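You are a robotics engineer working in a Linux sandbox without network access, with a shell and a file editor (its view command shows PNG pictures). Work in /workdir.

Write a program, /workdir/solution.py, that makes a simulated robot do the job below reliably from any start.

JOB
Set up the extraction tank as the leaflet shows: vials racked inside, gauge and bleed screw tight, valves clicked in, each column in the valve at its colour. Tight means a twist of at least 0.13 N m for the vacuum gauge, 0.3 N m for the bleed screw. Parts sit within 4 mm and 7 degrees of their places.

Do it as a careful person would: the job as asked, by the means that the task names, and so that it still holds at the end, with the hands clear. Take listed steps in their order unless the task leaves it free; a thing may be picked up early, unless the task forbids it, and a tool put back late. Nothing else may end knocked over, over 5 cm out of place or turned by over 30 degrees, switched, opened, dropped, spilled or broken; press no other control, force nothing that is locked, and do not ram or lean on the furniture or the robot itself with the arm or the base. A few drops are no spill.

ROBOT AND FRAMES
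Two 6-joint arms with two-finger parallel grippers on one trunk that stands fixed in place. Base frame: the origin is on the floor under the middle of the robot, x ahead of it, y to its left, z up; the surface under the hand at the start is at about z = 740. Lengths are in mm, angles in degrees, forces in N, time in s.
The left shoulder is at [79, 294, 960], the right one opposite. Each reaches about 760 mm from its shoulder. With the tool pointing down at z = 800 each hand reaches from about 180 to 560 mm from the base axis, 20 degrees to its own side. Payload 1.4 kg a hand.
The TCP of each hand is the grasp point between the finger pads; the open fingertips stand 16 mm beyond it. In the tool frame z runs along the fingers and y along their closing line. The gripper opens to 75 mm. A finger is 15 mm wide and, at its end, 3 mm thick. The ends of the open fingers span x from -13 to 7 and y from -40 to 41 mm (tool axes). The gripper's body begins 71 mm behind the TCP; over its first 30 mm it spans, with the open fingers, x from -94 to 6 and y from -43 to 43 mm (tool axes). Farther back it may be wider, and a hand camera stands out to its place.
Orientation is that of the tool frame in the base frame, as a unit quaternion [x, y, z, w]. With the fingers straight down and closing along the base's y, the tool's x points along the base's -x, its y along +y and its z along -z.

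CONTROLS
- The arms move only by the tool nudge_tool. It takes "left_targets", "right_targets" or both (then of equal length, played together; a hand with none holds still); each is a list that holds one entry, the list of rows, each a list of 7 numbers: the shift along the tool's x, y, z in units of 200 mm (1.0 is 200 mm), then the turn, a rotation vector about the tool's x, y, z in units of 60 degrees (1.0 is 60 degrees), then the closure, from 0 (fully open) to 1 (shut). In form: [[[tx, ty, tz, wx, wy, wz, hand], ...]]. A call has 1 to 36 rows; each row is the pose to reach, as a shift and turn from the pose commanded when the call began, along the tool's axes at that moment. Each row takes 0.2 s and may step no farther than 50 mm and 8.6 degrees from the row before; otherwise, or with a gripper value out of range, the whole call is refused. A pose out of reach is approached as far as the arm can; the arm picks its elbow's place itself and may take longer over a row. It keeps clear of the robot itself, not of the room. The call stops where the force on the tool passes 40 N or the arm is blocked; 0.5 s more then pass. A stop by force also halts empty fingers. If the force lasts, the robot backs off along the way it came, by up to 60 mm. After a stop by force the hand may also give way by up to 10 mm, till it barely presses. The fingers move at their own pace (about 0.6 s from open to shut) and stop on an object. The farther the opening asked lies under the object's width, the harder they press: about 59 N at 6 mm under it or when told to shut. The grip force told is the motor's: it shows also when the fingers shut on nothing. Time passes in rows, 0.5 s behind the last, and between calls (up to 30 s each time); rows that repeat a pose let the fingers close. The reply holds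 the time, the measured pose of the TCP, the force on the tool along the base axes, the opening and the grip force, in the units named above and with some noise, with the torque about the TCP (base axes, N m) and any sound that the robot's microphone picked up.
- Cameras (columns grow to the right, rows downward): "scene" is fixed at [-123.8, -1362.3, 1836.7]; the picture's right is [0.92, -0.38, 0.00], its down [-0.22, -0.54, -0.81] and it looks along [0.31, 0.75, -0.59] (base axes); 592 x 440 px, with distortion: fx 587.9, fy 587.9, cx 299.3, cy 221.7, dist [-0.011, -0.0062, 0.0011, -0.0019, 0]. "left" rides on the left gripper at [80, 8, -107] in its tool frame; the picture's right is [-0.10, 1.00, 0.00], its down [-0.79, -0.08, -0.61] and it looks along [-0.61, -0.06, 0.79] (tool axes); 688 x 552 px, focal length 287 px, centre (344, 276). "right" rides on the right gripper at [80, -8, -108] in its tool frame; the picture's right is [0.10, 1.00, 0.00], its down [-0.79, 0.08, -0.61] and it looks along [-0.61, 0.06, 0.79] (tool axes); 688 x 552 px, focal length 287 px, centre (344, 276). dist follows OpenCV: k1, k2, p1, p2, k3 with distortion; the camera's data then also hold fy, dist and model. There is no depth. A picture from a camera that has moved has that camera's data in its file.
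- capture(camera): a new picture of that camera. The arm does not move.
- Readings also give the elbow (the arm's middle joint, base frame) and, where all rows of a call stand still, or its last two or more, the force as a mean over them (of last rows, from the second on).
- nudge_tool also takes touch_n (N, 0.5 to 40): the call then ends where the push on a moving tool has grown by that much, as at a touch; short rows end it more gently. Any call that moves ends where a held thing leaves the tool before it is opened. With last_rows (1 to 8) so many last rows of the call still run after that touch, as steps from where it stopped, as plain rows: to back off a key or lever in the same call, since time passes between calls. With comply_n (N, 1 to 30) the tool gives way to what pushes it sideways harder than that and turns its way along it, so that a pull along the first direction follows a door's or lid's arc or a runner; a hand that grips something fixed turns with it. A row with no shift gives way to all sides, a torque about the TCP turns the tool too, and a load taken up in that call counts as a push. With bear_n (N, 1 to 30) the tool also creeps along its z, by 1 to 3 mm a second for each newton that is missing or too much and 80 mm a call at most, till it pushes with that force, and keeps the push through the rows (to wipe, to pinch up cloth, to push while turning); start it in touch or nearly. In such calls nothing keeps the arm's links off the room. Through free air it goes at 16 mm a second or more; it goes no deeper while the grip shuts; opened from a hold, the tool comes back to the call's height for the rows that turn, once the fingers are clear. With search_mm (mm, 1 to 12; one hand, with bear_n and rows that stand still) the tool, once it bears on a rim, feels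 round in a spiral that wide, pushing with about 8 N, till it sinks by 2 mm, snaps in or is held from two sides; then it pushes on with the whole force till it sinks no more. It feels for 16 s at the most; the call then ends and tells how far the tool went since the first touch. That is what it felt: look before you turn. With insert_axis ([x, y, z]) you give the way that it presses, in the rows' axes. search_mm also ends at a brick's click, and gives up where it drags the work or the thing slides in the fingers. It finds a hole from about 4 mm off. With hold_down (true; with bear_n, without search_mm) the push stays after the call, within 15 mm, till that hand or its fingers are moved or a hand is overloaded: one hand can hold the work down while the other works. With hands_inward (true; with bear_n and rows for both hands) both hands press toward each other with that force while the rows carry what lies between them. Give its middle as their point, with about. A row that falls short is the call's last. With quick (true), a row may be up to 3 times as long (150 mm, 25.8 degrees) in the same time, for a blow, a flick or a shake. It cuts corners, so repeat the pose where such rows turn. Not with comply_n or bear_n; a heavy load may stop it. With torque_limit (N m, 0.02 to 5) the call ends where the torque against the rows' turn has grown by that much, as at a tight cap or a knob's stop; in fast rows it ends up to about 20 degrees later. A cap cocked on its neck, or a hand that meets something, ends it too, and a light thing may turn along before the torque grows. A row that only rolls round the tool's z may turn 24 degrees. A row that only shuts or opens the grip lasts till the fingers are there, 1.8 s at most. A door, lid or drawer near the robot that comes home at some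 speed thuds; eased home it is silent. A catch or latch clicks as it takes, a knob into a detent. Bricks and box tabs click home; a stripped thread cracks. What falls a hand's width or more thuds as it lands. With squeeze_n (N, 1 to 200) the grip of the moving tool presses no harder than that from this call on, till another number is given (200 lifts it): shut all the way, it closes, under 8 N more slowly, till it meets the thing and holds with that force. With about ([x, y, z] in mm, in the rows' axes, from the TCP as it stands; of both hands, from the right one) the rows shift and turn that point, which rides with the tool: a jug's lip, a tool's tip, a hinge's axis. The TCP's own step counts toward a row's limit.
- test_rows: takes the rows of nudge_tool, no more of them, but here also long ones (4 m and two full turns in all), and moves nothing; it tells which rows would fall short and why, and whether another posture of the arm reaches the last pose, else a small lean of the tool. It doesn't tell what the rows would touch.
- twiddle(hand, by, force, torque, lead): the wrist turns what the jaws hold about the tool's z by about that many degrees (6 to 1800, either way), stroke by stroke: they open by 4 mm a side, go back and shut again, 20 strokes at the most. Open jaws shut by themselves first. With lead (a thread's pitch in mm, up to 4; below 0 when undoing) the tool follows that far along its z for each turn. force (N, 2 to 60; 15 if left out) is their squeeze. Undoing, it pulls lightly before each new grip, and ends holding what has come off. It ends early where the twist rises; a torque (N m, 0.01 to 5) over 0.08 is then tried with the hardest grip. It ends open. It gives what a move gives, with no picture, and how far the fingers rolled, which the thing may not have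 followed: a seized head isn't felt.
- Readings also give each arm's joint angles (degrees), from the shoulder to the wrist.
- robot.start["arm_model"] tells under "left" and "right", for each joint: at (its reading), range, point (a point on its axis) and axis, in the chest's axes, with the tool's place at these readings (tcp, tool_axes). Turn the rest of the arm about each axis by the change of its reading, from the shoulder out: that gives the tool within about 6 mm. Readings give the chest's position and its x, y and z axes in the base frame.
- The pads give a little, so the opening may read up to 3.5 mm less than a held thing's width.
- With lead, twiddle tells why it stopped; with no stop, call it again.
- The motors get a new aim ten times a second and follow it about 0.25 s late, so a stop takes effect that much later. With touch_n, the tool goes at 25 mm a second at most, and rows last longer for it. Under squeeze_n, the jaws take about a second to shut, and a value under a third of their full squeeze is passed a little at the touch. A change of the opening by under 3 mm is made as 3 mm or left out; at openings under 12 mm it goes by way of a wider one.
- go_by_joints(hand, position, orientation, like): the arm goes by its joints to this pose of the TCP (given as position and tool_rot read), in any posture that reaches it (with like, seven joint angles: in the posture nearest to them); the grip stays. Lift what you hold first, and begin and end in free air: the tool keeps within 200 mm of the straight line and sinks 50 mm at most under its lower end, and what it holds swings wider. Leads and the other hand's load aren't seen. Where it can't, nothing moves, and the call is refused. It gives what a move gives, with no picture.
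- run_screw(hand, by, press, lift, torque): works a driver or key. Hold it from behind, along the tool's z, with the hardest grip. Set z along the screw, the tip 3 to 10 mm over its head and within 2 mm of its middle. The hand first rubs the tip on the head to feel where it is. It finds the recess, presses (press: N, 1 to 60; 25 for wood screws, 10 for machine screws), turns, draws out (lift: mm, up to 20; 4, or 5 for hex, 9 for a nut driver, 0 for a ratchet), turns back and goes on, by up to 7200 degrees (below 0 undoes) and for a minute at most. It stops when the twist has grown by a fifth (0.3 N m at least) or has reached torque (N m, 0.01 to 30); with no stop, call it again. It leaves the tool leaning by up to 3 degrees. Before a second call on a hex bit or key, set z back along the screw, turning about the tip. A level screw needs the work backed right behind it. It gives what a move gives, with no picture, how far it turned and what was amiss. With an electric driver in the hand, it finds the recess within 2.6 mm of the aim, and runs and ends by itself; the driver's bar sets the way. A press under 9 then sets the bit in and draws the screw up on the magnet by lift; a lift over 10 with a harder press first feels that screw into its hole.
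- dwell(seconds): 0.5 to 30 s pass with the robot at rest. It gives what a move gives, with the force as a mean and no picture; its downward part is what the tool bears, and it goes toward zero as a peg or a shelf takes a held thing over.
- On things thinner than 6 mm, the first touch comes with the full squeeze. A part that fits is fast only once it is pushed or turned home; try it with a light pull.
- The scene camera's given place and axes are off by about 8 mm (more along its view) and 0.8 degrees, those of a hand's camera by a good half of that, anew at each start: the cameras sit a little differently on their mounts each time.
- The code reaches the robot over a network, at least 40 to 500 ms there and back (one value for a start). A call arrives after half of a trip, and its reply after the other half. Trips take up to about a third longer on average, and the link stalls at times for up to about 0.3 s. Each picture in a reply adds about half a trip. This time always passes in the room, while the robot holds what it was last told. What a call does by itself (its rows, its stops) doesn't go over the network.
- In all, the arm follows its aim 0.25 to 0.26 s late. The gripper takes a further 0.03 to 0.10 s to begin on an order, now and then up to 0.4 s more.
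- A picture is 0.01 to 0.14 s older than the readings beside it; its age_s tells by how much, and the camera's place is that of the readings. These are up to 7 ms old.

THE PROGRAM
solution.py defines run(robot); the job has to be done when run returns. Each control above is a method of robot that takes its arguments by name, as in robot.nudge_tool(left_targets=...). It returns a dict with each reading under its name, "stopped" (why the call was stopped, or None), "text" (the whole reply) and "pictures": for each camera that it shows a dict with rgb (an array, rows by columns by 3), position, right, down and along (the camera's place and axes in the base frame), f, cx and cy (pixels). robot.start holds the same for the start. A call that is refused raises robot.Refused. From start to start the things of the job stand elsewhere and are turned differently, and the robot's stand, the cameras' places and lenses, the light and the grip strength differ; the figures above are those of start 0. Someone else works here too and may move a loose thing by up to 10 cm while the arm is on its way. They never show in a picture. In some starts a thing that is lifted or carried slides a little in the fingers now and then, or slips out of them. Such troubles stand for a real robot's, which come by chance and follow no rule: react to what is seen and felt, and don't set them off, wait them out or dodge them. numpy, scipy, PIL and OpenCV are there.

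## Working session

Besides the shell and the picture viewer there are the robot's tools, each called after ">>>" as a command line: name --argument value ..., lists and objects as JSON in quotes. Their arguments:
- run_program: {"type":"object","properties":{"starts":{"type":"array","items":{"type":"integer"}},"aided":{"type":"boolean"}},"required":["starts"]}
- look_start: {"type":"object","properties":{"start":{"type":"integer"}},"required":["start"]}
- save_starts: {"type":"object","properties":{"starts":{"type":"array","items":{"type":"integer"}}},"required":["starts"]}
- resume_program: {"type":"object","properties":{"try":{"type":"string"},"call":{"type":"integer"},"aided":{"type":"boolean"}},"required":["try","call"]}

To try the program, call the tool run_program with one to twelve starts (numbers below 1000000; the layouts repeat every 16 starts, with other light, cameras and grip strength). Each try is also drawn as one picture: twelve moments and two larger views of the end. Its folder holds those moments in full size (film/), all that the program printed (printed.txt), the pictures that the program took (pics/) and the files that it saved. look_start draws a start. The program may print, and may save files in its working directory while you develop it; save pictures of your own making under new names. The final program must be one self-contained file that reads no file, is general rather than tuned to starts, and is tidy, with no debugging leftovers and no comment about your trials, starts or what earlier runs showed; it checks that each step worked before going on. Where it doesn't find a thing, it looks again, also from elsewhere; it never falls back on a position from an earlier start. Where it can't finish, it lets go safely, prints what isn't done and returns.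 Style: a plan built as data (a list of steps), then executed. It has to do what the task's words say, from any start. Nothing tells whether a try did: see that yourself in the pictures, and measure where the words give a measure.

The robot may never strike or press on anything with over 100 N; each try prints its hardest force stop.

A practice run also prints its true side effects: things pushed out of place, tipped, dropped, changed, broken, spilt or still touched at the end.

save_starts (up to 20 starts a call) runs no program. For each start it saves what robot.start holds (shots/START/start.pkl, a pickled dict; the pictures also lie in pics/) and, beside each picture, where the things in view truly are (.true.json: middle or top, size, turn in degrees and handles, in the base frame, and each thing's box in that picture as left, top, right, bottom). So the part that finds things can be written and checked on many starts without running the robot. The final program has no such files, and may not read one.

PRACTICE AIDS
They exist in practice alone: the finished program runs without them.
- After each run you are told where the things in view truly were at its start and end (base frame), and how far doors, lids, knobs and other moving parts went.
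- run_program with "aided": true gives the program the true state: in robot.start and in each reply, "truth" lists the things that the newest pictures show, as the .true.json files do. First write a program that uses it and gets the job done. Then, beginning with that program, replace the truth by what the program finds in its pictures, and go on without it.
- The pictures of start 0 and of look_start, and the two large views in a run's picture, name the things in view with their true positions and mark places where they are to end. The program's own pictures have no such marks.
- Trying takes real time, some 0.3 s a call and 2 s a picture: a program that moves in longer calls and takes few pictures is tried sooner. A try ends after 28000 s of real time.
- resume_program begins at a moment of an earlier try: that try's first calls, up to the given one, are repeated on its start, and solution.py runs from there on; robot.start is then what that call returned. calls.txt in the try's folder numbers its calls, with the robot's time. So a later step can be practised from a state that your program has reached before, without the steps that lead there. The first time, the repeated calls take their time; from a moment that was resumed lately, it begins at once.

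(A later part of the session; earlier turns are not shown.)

```bash
cd /workdir; ls; ls runs | tail -30; wc -l src/*.py
```

```text
dev
old
pics
runs
shots
solution.py
src
src_ctx3
src_v10
src_v12
src_v13
src_v14
src_v15
start0
v
013_start22
013_start24
013_start25
013_start26
013_start30
013_start31
014_start23
014_start27
014_start28
014_start29
014_start32
014_start33
014_start34
014_start36
014_start37
014_start41
014_start42
014_start47
015_start35
015_start38
015_start39
015_start40
015_start43
015_start44
015_start45
015_start46
015_start50
015_start57
015_start58
015_start63
   306 src/a_motion.py
   183 src/b_shapes.py
   509 src/c_sight.py
   280 src/d_search.py
   178 src/e_room.py
   394 src/f_eyes.py
   213 src/g_grips.py
   564 src/h_hands.py
   195 src/i_job.py
  2822 total
```

```bash
cd /workdir; cat src/i_job.py
```

```text
# ---------------------------------------------------------------- the job

class Job:
    """The steps of the leaflet. Each one looks at what is done already, so it can be run again."""

    def __init__(self, robot):
        self.body = Body(robot)
        self.belief = Belief(self.body, robot.start["pictures"])
        self.arms = Arms(self.body, self.belief)
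        self.eyes = Eyes(self.body, self.belief, self.arms)
        self.hands = Hands(self.body, self.belief, self.arms, self.eyes)
        self.parts = self.eyes.parts
        self.tank, self.rack, self.lid = (self.parts[kind][0] for kind in ("tank", "rack", "lid"))

    def survey(self):
        if self.belief.area is None:
            self.eyes.survey()
        for thing in (self.tank, self.rack):
            self.eyes.review(thing)

    def feel_edge(self, wanted, y):
        """Feels how far toward a wanted x the bench goes on in front of the parts."""
        area, hand = self.belief.area, self.belief.hands["left" if y > 0 else "right"]
        for x in np.arange(max(wanted, area[0, 0] - 80), area[0, 0] - 12, 16):
            if self.hands.feels_bench(hand, x, y):
                area[0, 0] = x
                return

    def berth(self, thing, wanted, sliding, stuck):
        """The frame nearest to a wanted x that a long thing can take, and the small parts that are in its way."""
        start, others = thing.pose(), [other for other in self.belief.known() if other.parent is None and other is not thing]
        outline = Shape(brick(thing.shape.half[0], thing.shape.half[1], (-10, 200), "black"))
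        clouds = [apply(other.pose(), other.shape.cloud) for other in others]
        fixed = np.array([other.big or other in stuck for other in others])
        R = spin(90 * np.sign(start[1, 0]))
        best = start[0, 3] - 8, start, []
        for aside in range(-40, 41, 5):
            for x in np.arange(max(wanted, self.belief.area[0, 0] + 0.55 * thing.shape.half[1]), best[0], 3):
                goal = frame([x, start[1, 3] + aside, BENCH], R)
                way = [inverse(blend(start, goal, s)) for s in (np.linspace(0.3, 1, 4) if sliding else [1])]
                touched = np.array([min(outline.distance(apply(T, cloud)).min() for T in way) for cloud in clouds]) < 6 + 2 * sliding
                if not (touched & fixed).any():
                    cost = x + 0.15 * abs(aside) + 15 * touched.sum()
                    if cost < best[0]:
                        best = cost, goal, [other for other, hit in zip(others, touched) if hit]
                    break
        return best[1:]

    def lane(self, places):
        return np.abs(places[:, 1] - self.tank.middle()[1]) < 200

    def draw_tank(self, wanted):
        """Makes room in front of the tank and slides it toward the robot."""
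        self.eyes.review(self.tank)
        if self.tank.pose()[0, 3] < wanted + 10:
            return
        row = [thing for thing in (self.rack, self.lid) if thing.parent is None and thing.middle()[0] < self.tank.middle()[0]]
        row = sorted(row, key=lambda thing: thing.middle()[0]) + [self.tank]
        gaps = [a.shape.half[1] + b.shape.half[1] + 10 for a, b in zip(row, row[1:])]
        self.feel_edge(wanted - sum(gaps) - 0.55 * row[0].shape.half[1], row[0].middle()[1])
        stuck = []
        for k, thing in enumerate(row):
            for _ in range(7):
                self.eyes.review(thing)
                goal, in_the_way = self.berth(thing, wanted - sum(gaps[k:]), thing is self.tank, stuck)
                if thing.pose()[0, 3] - goal[0, 3] < 10:
                    break
                if in_the_way:
                    stuck += [other for other in in_the_way if not self.hands.put_aside(other, self.lane, self.port(0))]
                elif thing is self.tank:
                    self.hands.draw(thing, goal)
                else:
                    self.hands.move(thing, Seat(None, goal, 8))

    def in_tank(self, thing, height, depth, slack):
        """Sees to it that the rack or the lid is in the tank, whichever way round it lies now."""
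        self.eyes.review(thing)
        flipped = thing.pose()[:3, 0] @ self.tank.pose()[:3, 0] < 0
        self.hands.bring(thing, Seat(self.tank, frame([0, 0, height], spin(180 * flipped)), depth, slack))

    def from_left(self, k):
        """The number of the port that is the kth from the robot's left."""
        return k if self.lid.pose()[1, 0] < 0 else len(SLOTS) - 1 - k

    def port(self, k):
        return Seat(self.lid, frame([SLOTS[self.from_left(k)], 0, 15.6]), 10, 8.8, "snap")

    def bring_one(self, kind, seat):
        """Sees to it that one of several like things is in a seat, taking the handiest that can be got."""
        def bother(thing):
            if thing.lost:
                return np.inf
            if thing.fast or thing.parent is seat.host:
                return 0
            return thing.middle()[0] + 300 * (thing.pose()[2, 2] < 0.9) + 100 * len(thing.failed)

        free = [thing for thing in self.parts[kind] if thing.goal is None or gap(thing.goal.frame, seat.frame)[0] < 1]
        for thing in free:
            thing.goal = None
        *first, last = sorted(free, key=bother)[:2]
        for thing in first:
            try:
                return self.hands.bring(thing, seat)
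            except Trouble as trouble:
                if thing.parent is seat.host:
                    raise
                print("Taking another %s, since %s." % (kind, trouble))
                thing.goal = None
                self.hands.recover()
        self.hands.bring(last, seat)

    def set_rack(self):
        self.in_tank(self.rack, 13.5, 80, 5.5)

    def rack_vial(self, k):
        self.bring_one("vial", Seat(self.rack, frame([SLOTS[k], 0, 5]), 46.7, 4))

    def set_lid(self):
        self.in_tank(self.lid, 88.5, 6, 3.3)

    def screw_on(self, kind, x, slack):
        thing, seat = self.parts[kind][0], Seat(self.lid, frame([x, 0, 26]), 11, slack, "thread")
        self.set_lid()
        self.hands.bring(thing, seat)
        self.hands.tighten(thing, seat)

    def click_valve(self, k):
        self.set_lid()
        self.bring_one("valve", self.port(k))

    def set_column(self, k):
        self.set_lid()
        k = self.from_left(k)
        self.hands.bring(self.parts[COLOURS[k]][0], Seat(self.lid, frame([SLOTS[k], 0, 38.6]), 9, 4.5))

    def inspect(self, *kinds):
        """Looks the tank over from several sides, and puts right what isn't in its place."""
        for _ in range(3):
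            place = apply(self.tank.pose(), 100 * UP)
            views = self.eyes.circle(self.eyes.nearest_hand(place), self.tank, place)
            sights = self.eyes.sights(views)
            amiss = [thing for kind in kinds for thing in self.parts[kind]
                     if not (is_seated(thing, thing.goal) and is_shown(thing, sights)) or self.eyes.slide(views, thing)]
            for thing in amiss:
                self.eyes.relocate(thing)
            amiss = [thing for thing in amiss if not is_seated(thing, thing.goal)]
            if not amiss:
                return
            for thing in amiss:
                self.hands.bring(thing, thing.goal)
        raise Trouble("the %s doesn't stay in its place" % amiss[0].name)

    def stand_clear(self):
        self.hands.recover()
        for hand in self.belief.hands.values():
            self.arms.park(hand)


PLAN = [
    ("finding the parts", Job.survey),
    ("drawing the tank within reach", Job.draw_tank, 470),
    ("the rack in the tank", Job.set_rack),
    ("drawing the tank nearer", Job.draw_tank, 400),
    *[("vial %d in the rack" % (k + 1), Job.rack_vial, k) for k in range(5)],
    ("checking the vials", Job.inspect, "rack", "vial"),
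    ("the lid on the tank", Job.set_lid),
    ("the vacuum gauge screwed tight", Job.screw_on, "gauge", -STUD, 7),
    ("the bleed screw screwed tight", Job.screw_on, "screw", STUD, 11),
    *[("valve %d clicked in" % (k + 1), Job.click_valve, k) for k in range(5)],
    *[("column %d in its valve" % (k + 1), Job.set_column, k) for k in range(5)],
    ("checking the lid and the columns", Job.inspect, "lid", *COLOURS),
]


def perform(job, words, action, *arguments):
    """Runs a step, up to three times, whatever goes wrong in it; says whether it has worked."""
    for _ in range(3):
        try:
            job.hands.recover()
            action(job, *arguments)
            return True
        except Exception as trouble:
            print("Trouble with %s: %s." % (words, trouble))
    return False


def run(robot):
    job = Job(robot)
    done = next((k for k, step in enumerate(PLAN) if not perform(job, *step)), len(PLAN))
    perform(job, "standing clear", Job.stand_clear)
    if done < len(PLAN):
        print("Not done: %s." % "; ".join(step[0] for step in PLAN[done:]))
    else:
        print("The tank is set up.")
```

```bash
cd /workdir; cat src/f_eyes.py
```

```text
# ---------------------------------------------------------------- looking

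PARTS = {"lid": 1, "rack": 1, "tank": 1, "strip": 2, "tray": 1, "vial": 5, "gauge": 1, "screw": 1, "valve": 5,
         **dict.fromkeys(COLOURS, 1)}
SIGHT = np.array([-0.34, 0.0, 0.94])              # a line of sight that passes under the fingers, in the tool frame

SWINGS = [0, -8, 8, -16, 16, -24, 24]             # degrees by which a long thing may have swung between the pads

# Looks for the left hand, mirrored for the right: where to (the later ones from the lid), yaw, pitch and height of the hand.
FIRST_LOOKS = [((450, 50), -22, 8, 230), ((350, 60), -55, 0, 230), ((520, 40), -20, 25, 230), ((430, -60), -45, 10, 230),
               ((430, 200), 0, 10, 230)]
ROUND_LOOKS = [((-60, 265), 0, 10, 165), ((105, 255), -15, 20, 160), ((20, 160), -60, 20, 165), ((-60, 290), 35, 15, 170),
               ((20, 70), -5, 30, 180)]
EXTRA_LOOKS = [((150, 170), -10, 30, 160), ((-150, 170), -70, 5, 160), ((0, 230), -100, 10, 160), ((60, 340), 20, 25, 180),
               ((-110, 330), 70, 10, 170), ((-130, 0), -30, 5, 160), ((130, 0), -35, 35, 170)]


class Eyes:
    """Takes pictures and keeps the belief in step with them."""

    def __init__(self, body, belief, arms):
        self.body, self.belief, self.arms = body, belief, arms
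        self.parts = {kind: [belief.add(kind) for _ in range(count)] for kind, count in PARTS.items()}
        self.random = np.random.default_rng(0)

    def snap(self, hand):
        picture = self.body.robot.capture(camera=hand.name)["pictures"][hand.name]
        return View(self.belief, hand, picture, self.body.readings())

    def vantage(self, hand, target, yaw, pitch, height):
        """A posture from which a point is well in view, as near to the asked one as the arm gets."""
        R = tool((0, 0, 0), yaw, pitch)[:3, :3]
        place, sight = target - R @ hand.camera.local[:3, 3], R @ SIGHT
        place += sight * (BENCH + height - place[2]) / sight[2]
        easy = hand.chain.points[0] + 300 * unit((target - hand.chain.points[0]) * [1, 1, 0])
        easy = np.array([max(easy[0], 300), easy[1], 950])
        room = Room(self.belief, hand)
        for share in np.linspace(0, 1, 25):
            q = hand.solve(frame(place + share * (easy - place), R))
            if q is not None and hand.leeway(q) > 3 and room.passage(q, FULL_OPENING) > 15:
                return q
        return None

    def views_of(self, hand, looks, origin=(0, 0, 0)):
        """Pictures from a list of looks that is given for the left hand."""
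        for (x, y), yaw, pitch, height in looks:
            self.arms.park(self.belief.other(hand))
            target = np.array([origin[0] + x, origin[1] + hand.side * y, max(origin[2], BENCH + 10)])
            q = self.vantage(hand, target, hand.side * yaw, pitch, height)
            if q is not None:
                self.arms.travel(hand, q, None if hand.held else FULL_OPENING)
                yield self.snap(hand)

    def absorb(self, view, doubt=None, moving=True):
        """Fits all known things that a picture shows; gives the share of each one's edges that is there."""
        belief, camera, shares = self.belief, view.hand.camera, {}
        belief.advance(view.readings)
        for thing in sorted(belief.known(), key=lambda thing: -thing.shape.radius):
            if norm(thing.middle() - camera.pose()[:3, 3]) > (600 if thing.big else 420):
                continue
            wide = belief.doubt(thing, camera) + spread(1.5, 0.4 if thing.big else 2) if doubt is None else doubt
            fit = Fit(view, thing, thing.pose(), wide, belief.scene(thing))
            if thing is view.hand.held and (fit.support < 0.75 or belief.surprise(fit) > 20):
                fit = self.fit_slid(view, fit)
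            if fit.amount > (25 if thing.big else 8):
                behind_glass = thing.root().kind == "tank" and thing.kind in ("rack", "vial")
                shares[thing] = fit.support + 0.15 * behind_glass
                if fit.support > 0.55:
                    jolted = belief.surprise(fit) > 30
                    if moving and thing.parent is None:
                        belief.loosen(thing, resting_doubt(thing, 2 if jolted else 0.1, 0.3), thing.middle())
                    elif moving and jolted and fit.support > 0.65:
                        belief.loosen(thing, seated_doubt(thing, 1.5), thing.middle())
                    if belief.surprise(fit) < 40:
                        belief.update(fit)
        return shares

    def fit_slid(self, view, fit):
        """Tries whether a held thing has slid or swung in the fingers; gives the fit to go by."""
        belief, thing, cov = self.belief, fit.thing, self.belief.cov.copy()
        pads, closing = view.hand.pose()[:3, 3], view.hand.pose()[:3, 1]
        surprising = fit.support > 0.72 and belief.surprise(fit) > 20
        belief.loosen(thing, spread([5, 1, 5], [4, 4, 2]) if thing.big else grip_doubt(5, 12), pads)
        doubt = fit.doubt + belief.doubt(thing, view.hand.camera)
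        swung = [twisted(thing.pose(), np.r_[0, 0, 0, np.radians(angle) * closing], pads) for angle in (SWINGS if thing.big else [0])]
        slid = max((Fit(view, thing, T, doubt, belief.scene(thing)) for T in swung), key=lambda fit: fit.support)
        # A slide along the line of sight hardly shows, so it takes more proof.
        unseen = abs(slid.moved[:3] @ unit(thing.middle() - fit.eye[:3, 3])) * (not thing.big)
        if surprising or slid.support > max(0.7 - 0.1 * thing.big, fit.support + 0.1 + 0.015 * unseen):
            belief.loosen(thing, grip_doubt(0, 12 * thing.big), pads)
            return max(fit, slid, key=lambda fit: fit.support)
        belief.cov = cov
        return fit

    def check_ends(self, view, thing):
        """From afar a valve, a column or the screw looks much the same end for end; tries which way round it is."""
        belief, (_, margin, least), flip = self.belief, ENDS[thing.kind], end_for_end(thing.kind)
        doubt = belief.doubt(thing, view.hand.camera) + spread(1.5, 3)
        same, flipped = (Fit(view, thing, thing.pose() @ T, doubt, belief.scene(thing)) for T in (np.eye(4), flip))
        surplus = flipped.support - same.support - margin
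        if surplus > 0 and flipped.support > 0.72 - 0.4 * surplus and min(same.amount, flipped.amount) > least:
            thing.local = thing.local @ flip
            belief.reset(thing, 0.0)
            belief.loosen(thing, spread(1.5, 3), thing.middle())

    def slide_of(self, views, thing, mover, axis, slides):
        """How far some pictures show a thing to have slid with a mover; it is tried at several slides along an axis."""
        belief, start, along, rated = self.belief, mover.local, np.r_[axis, 0, 0, 0], [(0.45, 0.0)]
        scatter = spread(1.5, 0.4 + 2 * axis[2]) + 5.5 ** 2 * np.outer(along, along)
        for slide in slides:
            mover.local, fits = shifted(start, slide * axis), []
            for view in views:
                belief.advance(view.readings)
                fits.append(Fit(view, thing, thing.pose(), belief.doubt(thing, view.hand.camera) + scatter, belief.scene(thing)))
            amounts, supports, moves = np.array([(fit.amount, fit.support, fit.moved @ along) for fit in fits]).T
            if amounts.sum() > (25 if thing.big else 12) and supports.any():
                rated.append((np.average(supports, weights=amounts) - 0.07 * (slide != 0),
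                              slide + np.average(moves, weights=amounts * supports)))
        mover.local = start
        return max(rated)[1]

    def has_come_along(self, hand, host):
        """Whether a host has been drawn up by the thing that was to be lifted out of it."""
        return self.slide_of([self.snap(hand)], host, host, UP, range(0, 60, 12)) > 6

    def slide(self, views, thing):
        """A long thing pushed along its length looks much the same, and so does a vial at any height in its hole.

        Gives what has moved in such a way and by how much, or None."""
        if thing.big:
            axis = unit(thing.pose()[:3, 0] * [1, 1, 0])
            slide = self.slide_of(views, thing, thing.root(), axis, SLOTS)
            return (thing.root(), slide * axis) if abs(slide) > 8 else None
        if thing.kind == "vial" and thing.parent is not None:
            bottom = 5 - thing.local[2, 3]
            slide = max(bottom, self.slide_of(views, thing, thing, UP, [mm for mm in range(-36, 48, 12) if mm > bottom - 8]))
            return (thing, slide * UP) if abs(slide) > (5 if len(views) > 1 else 11) else None
        return None

    def look(self, hand, wanted=None):
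        if hand.held:
            self.belief.loosen(hand.held, grip_doubt(0.6, 1.2), hand.pose()[:3, 3])
        view = self.snap(hand)
        if wanted is not None and self.slide([view], wanted):
            return {wanted: 0.0}
        for thing in self.belief.known():
            loose = thing.parent is None and is_reversible(thing.kind, thing.pose()) if thing.kind in COLOURS else not thing.fast
            if thing.kind in ENDS and loose and norm(thing.middle() - view.eye()[:3, 3]) < 230:
                self.check_ends(view, thing)
        shares = self.absorb(view)
        for thing, share in shares.items():
            thing.misses = thing.misses + 1 if share < 0.3 else 0
        return shares

    def side_look(self, hand, place):
        """Has the other hand look from the side at what a hand holds over a place."""
        belief, seer, foot = self.belief, self.belief.other(hand), hand.held.pose()[:3, 3]
        points, own = np.array([place + 2 * UP, foot + 3 * UP, hand.held.middle()]), unit(foot - hand.camera.pose()[:3, 3])
        scene, options = belief.scene(hand.held), []
        for yaw, pitch in product(range(-110, 31, 20), (20, 42)):
            q = self.vantage(seer, foot, seer.side * yaw, pitch, foot[2] - BENCH + 125 - pitch)
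            if q is not None:
                eye = seer.forward(q)[0] @ seer.camera.local
                rays, way = unit(points - eye[:3, 3]), norm(foot - eye[:3, 3])
                hidden = cast(scene + [(seer.shape, seer.forward(q)[0])], eye[:3, 3], rays)[0] < way - 25
                if not hidden[1] and (rays @ eye[:3, 2] > 0.8).all():
                    options.append((norm(cross(own, rays[1])) * norm(rays[1, :2]) / way / (1 + hidden.sum()), q))
        if options:
            self.arms.travel(seer, max(options, key=lambda option: option[0])[1], FULL_OPENING)
            belief.loosen(hand.held, grip_doubt(0.8, 1.5), hand.pose()[:3, 3])
            self.look(seer)
            self.arms.park(seer)

    def nearest_hand(self, place):
        """The hand on the side of a place, unless that one is holding something."""
        hand = self.belief.hands["left" if place[1] > 0 else "right"]
        return self.belief.other(hand) if hand.held else hand

    def circle(self, hand, thing, place=None):
        """Pictures of a thing, or of a place on it, from the three sides with the nearest and most open view."""
        place, options, views = thing.middle() if place is None else place, [], []
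        self.arms.park(self.belief.other(hand))
        points, scene = apply(thing.pose(), thing.shape.extremes), [] if thing.big else self.belief.scene(thing, hand)
        points = (points + thing.middle()) / 2
        for yaw in (0, -55, 55, -100, 100, -145, 145):
            q = self.vantage(hand, place, heading(place - hand.chain.points[0]) + yaw, 15 if yaw else 10, place[2] - BENCH + 140)
            if q is not None:
                eye = hand.forward(q)[0] @ hand.camera.local
                way, askance = norm(place - eye[:3, 3]), np.degrees(np.arccos(unit(place - eye[:3, 3]) @ eye[:3, 2]))
                hidden = np.mean(cast(scene, eye[:3, 3], unit(points - eye[:3, 3]))[0] < np.linalg.norm(points - eye[:3, 3], axis=1) - 3)
                options.append((way / 100 + 2 * hidden + max(0, askance - 25) / 8 + abs(yaw) / 200, yaw, q))
        for _, _, q in sorted(sorted(options, key=lambda option: option[0])[:3], key=lambda option: option[1]):
            self.arms.travel(hand, q, None if hand.held else FULL_OPENING)
            views.append(self.snap(hand))
        return views

    def sights(self, views, **options):
        """Takes in some pictures; gives for each the shares of the things that it shows."""
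        sights = [self.absorb(view, **options) for view in views]
        self.arms.sync()
        return sights

    def review(self, wanted):
        """Looks for any loose thing that the last pictures have failed to show, and for a wanted one if it is lost."""
        for thing in self.belief.known():
            if thing.misses > 1 and thing.parent is None and thing is not wanted:
                self.relocate(thing, far=False)
        if wanted.local is None:
            self.comb(wanted, self.belief.hands["right"])
        elif wanted.root().lost:
            self.relocate(wanted.root())

    def relocate(self, thing, hand=None, far=True):
        """Looks for a thing that may not be where it is believed to be: first close by, then all over the bench."""
        belief, last = self.belief, thing.middle()
        hand, thing.misses = hand or self.nearest_hand(last), 0
        views, doubted = self.circle(hand, thing), not thing.lost
        if doubted and (slide := self.slide(views, thing)):
            mover, shift = slide
            belief.put(mover, shifted(mover.pose(), shift), resting_doubt(mover, 4) if mover.big else seated_doubt(mover, 2), mover.parent)
        sights = self.sights(views)
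        if doubted and not is_shown(thing, sights) and thing.parent is not None:
            if is_shown(thing.root(), sights) or is_shown(thing.parent, sights):
                belief.loosen(thing, seated_doubt(thing, 4), last)
            else:
                self.relocate(thing.root(), hand)
                views = self.circle(hand, thing)
            sights = self.sights(views)
        if thing.lost or not is_shown(thing, sights):
            belief.lose(thing)
            before = thing.local
            found = self.seek(thing, views, within(last[:2] + [[-130], [130]])) and self.bears_out(thing, views)
            if far and not found:
                self.comb(thing, hand)
            elif not found:
                thing.local = before
                thing.lost = not (thing.big and doubted)
        self.arms.sync()

    def comb(self, thing, hand):
        """Looks for a lost thing all over the job's part of the bench."""
        belief, views, phantoms = self.belief, [], []
        origin = np.r_[self.random.uniform(-40, 40, 2) + [belief.area[:, 0].mean(), self.parts["lid"][0].middle()[1]], 0]
        for (looks, farther), seer in product(((ROUND_LOOKS, 0), (EXTRA_LOOKS, 50)), (hand, belief.other(hand))):
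            for view in self.views_of(seer, looks, origin):
                self.absorb(view)
                views = views[-9:] + [view]
            for _ in range(2):
                if not self.seek(thing, views, within(belief.area + [[-130, -130 - farther], [60 + farther, 130 + farther]], phantoms)):
                    break
                phantoms.append(thing.middle()[:2])
                if self.bears_out(thing, views):
                    return
        self.arms.sync()
        raise Trouble("the %s is nowhere to be seen" % thing.name)

    def bears_out(self, thing, views):
        """Whether close pictures, which are added to some others, show a thing that was found in those; if not, it is lost again."""
        belief = self.belief
        self.sights(views, moving=False)
        close = self.circle(self.nearest_hand(thing.middle()), thing)
        views += close
        if not is_shown(thing, self.sights(close)):
            belief.lose(thing)
            self.seek(thing, close, within(thing.middle()[:2] + [[-30], [30]]))
            if not is_shown(thing, self.sights(close, moving=False), 0.68):
                belief.lose(thing)
                return False
        belief.area = np.sort(np.vstack([belief.area, thing.middle()[:2]]), 0)[[0, -1]]
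        return True

    def seek(self, thing, views, zone):
        """Looks in some pictures for a lost thing: by what it carries, in its seat, on the bench and on top of other things."""
        belief, seat = self.belief, thing.goal
        load = [other for other in belief.things if other.big and other.parent is thing]
        if load:
            top = max(load, key=lambda other: other.local[2, 3])
            for seen in Search(belief, views, Relief([], top.pose()[2, 3] - BENCH)).find({top.kind: 1}, zone, True):
                T = min((seen.local @ frame(R=spin(angle)) for angle in (0, 180)), key=lambda T: gap(T, top.pose())[1])
                T = T @ inverse(top.local)
                belief.put(thing, frame([*T[:2, 3], BENCH], spin(heading(T[:3, 0]))), spread([4, 4, 0.3], [0.15, 0.15, 1.5]))
            return not thing.lost
        if seat and seat.host and not seat.host.root().lost:
            search, mouth = Search(belief, views), seat_frame(seat)[2, 3] + seat.depth
            seen, support = max((search.verify(thing.kind, shifted(seat_frame(seat), height * UP), mouth - BENCH)
                                 for height in (0, seat.slack - 2)), key=lambda pair: pair[1])
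            if support > 0.55 - 0.12 * thing.big and is_in(seen, seat._replace(slack=seat.slack + 5)):
                belief.put(thing, seen.local, seated_doubt(thing, 2), seat.host)
                thing.sunk_to = mouth
                return True
        thing.fast = False
        return not self.find([thing], views, zone, (None, Relief(belief.known())))

    def find(self, things, views, zone, reliefs=(None,)):
        """Looks in some pictures for things that are lost; gives those that stay so."""
        for thorough, relief in product((False, True), reliefs):
            kinds = [thing.kind for thing in things]
            wanted = {kind: kinds.count(kind) for kind in kinds}
            for seen in Search(self.belief, views, relief).find(wanted, zone, thorough) if kinds else ():
                thing = min((thing for thing in things if thing.kind == seen.kind),
                            key=lambda thing: 0 if thing.local is None else norm(thing.middle() - seen.middle()))
                self.belief.put(thing, seen.local, resting_doubt(seen, 4))
                thing.sunk_to = seen.sunk_to
                things = [thing for thing in things if thing.lost]
        return things

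    def register(self, hand):
        """Finds the lid with one hand's camera, and from it the gross errors of that arm."""
        belief, lid = self.belief, self.parts["lid"][0]
        for view in self.views_of(hand, FIRST_LOOKS):
            self.fit_fingers(view)
            known, lid.lost = not lid.lost, True
            found = Search(belief, [view]).candidates("lid", 2, within_reach)
            lid.lost = not known
            belief.advance(view.readings)
            for score, T, _ in found[:1]:
                along = np.r_[unit(T[:3, 3] - view.eye()[:3, 3]), 0, 0, 0]
                fit = Fit(view, lid, T, spread(3, 3.5) + 15 ** 2 * np.outer(along, along), belief.scene(lid))
                if fit.support > (0.55 if score > 0.26 else 0.78) and fit.amount > 60:
                    if not known:
                        belief.put(lid, T, spread([30, 30, 0.3], [0.15, 0.15, 10]))
                    belief.update(fit)
                    return view
        raise Trouble("the lid is nowhere to be seen")

    def fit_fingers(self, view):
        hand = view.hand
        self.belief.advance(view.readings)
        fit = FingerFit(view, hand, hand.pose(), self.belief.doubt(hand, hand.camera), [])
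        if fit.support > 0.7:
            self.belief.update(fit)

    def replay(self, views):
        """Estimates everything anew from the same pictures, now that more is known to be in them."""
        belief = self.belief
        belief.forget_arms()
        for thing in belief.known():
            belief.put(thing, thing.local, resting_doubt(thing, 8))
        for hand in belief.hands.values():
            for view in [view for view in views if view.hand is hand][:2]:
                self.fit_fingers(view)
        return self.sights(views, doubt=spread(2.5, 1), moving=False)

    def survey(self):
        """Finds all parts, and the errors of the arms."""
        belief, lid, views, phantoms = self.belief, self.parts["lid"][0], [], []
        hands = sorted(belief.hands.values(), key=lambda hand: hand.side)
        for looks in (ROUND_LOOKS, EXTRA_LOOKS, []):
            for hand in hands:
                if looks is ROUND_LOOKS:
                    views.append(self.register(hand))
                for view in self.views_of(hand, looks, lid.middle()):
                    views.append(view)
                    self.absorb(view, moving=False)
            for big in (True, False):
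                box = extent(thing for thing in belief.known() if thing.big) + [[-150, -200], [40, 200]]
                self.find([thing for thing in belief.things if thing.lost and thing.big == big], views,
                          within_reach if big else within(box, phantoms))
                sights = self.replay(views)
            doubtful = [thing for thing in belief.known() if not thing.big and not is_shown(thing, sights, 0.7)]
            belief.area = extent(thing for thing in belief.known() if thing not in doubtful)
            for thing in doubtful:
                if not self.bears_out(thing, views):
                    phantoms.append(thing.middle()[:2])
                    belief.forget(thing)
            if not any(thing.lost for thing in belief.things):
                return


def is_shown(thing, sights, least=0.55):
    """Whether the best two of some pictures bear out where a thing is believed to be."""
    shares = sorted(shares[thing] for shares in sights if thing in shares)
    return bool(shares) and np.mean(shares[-2:]) > least


def extent(things):
    corners = np.vstack([apply(thing.pose(), thing.shape.extremes)[:, :2] for thing in things])
    return np.array([corners.min(0), corners.max(0)])


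def grip_doubt(mm, degrees):
    """A held thing slides between the pads and turns about their closing line."""
    return spread([mm, 0.05 * mm, mm], [0.12 * degrees, degrees, 0.12 * degrees])


def seated_doubt(thing, mm):
    return spread(mm, 70 * mm / (thing.shape.radius + 15))


def within(box, but=()):
    """A zone to search in: a box, less the surroundings of some places."""
    return lambda places: (within_reach(places) & ((places > box[0]) & (places < box[1])).all(1)
                           & (np.linalg.norm(places[:, None] - [(0, 0), *but], axis=2).min(1) > 20))
```

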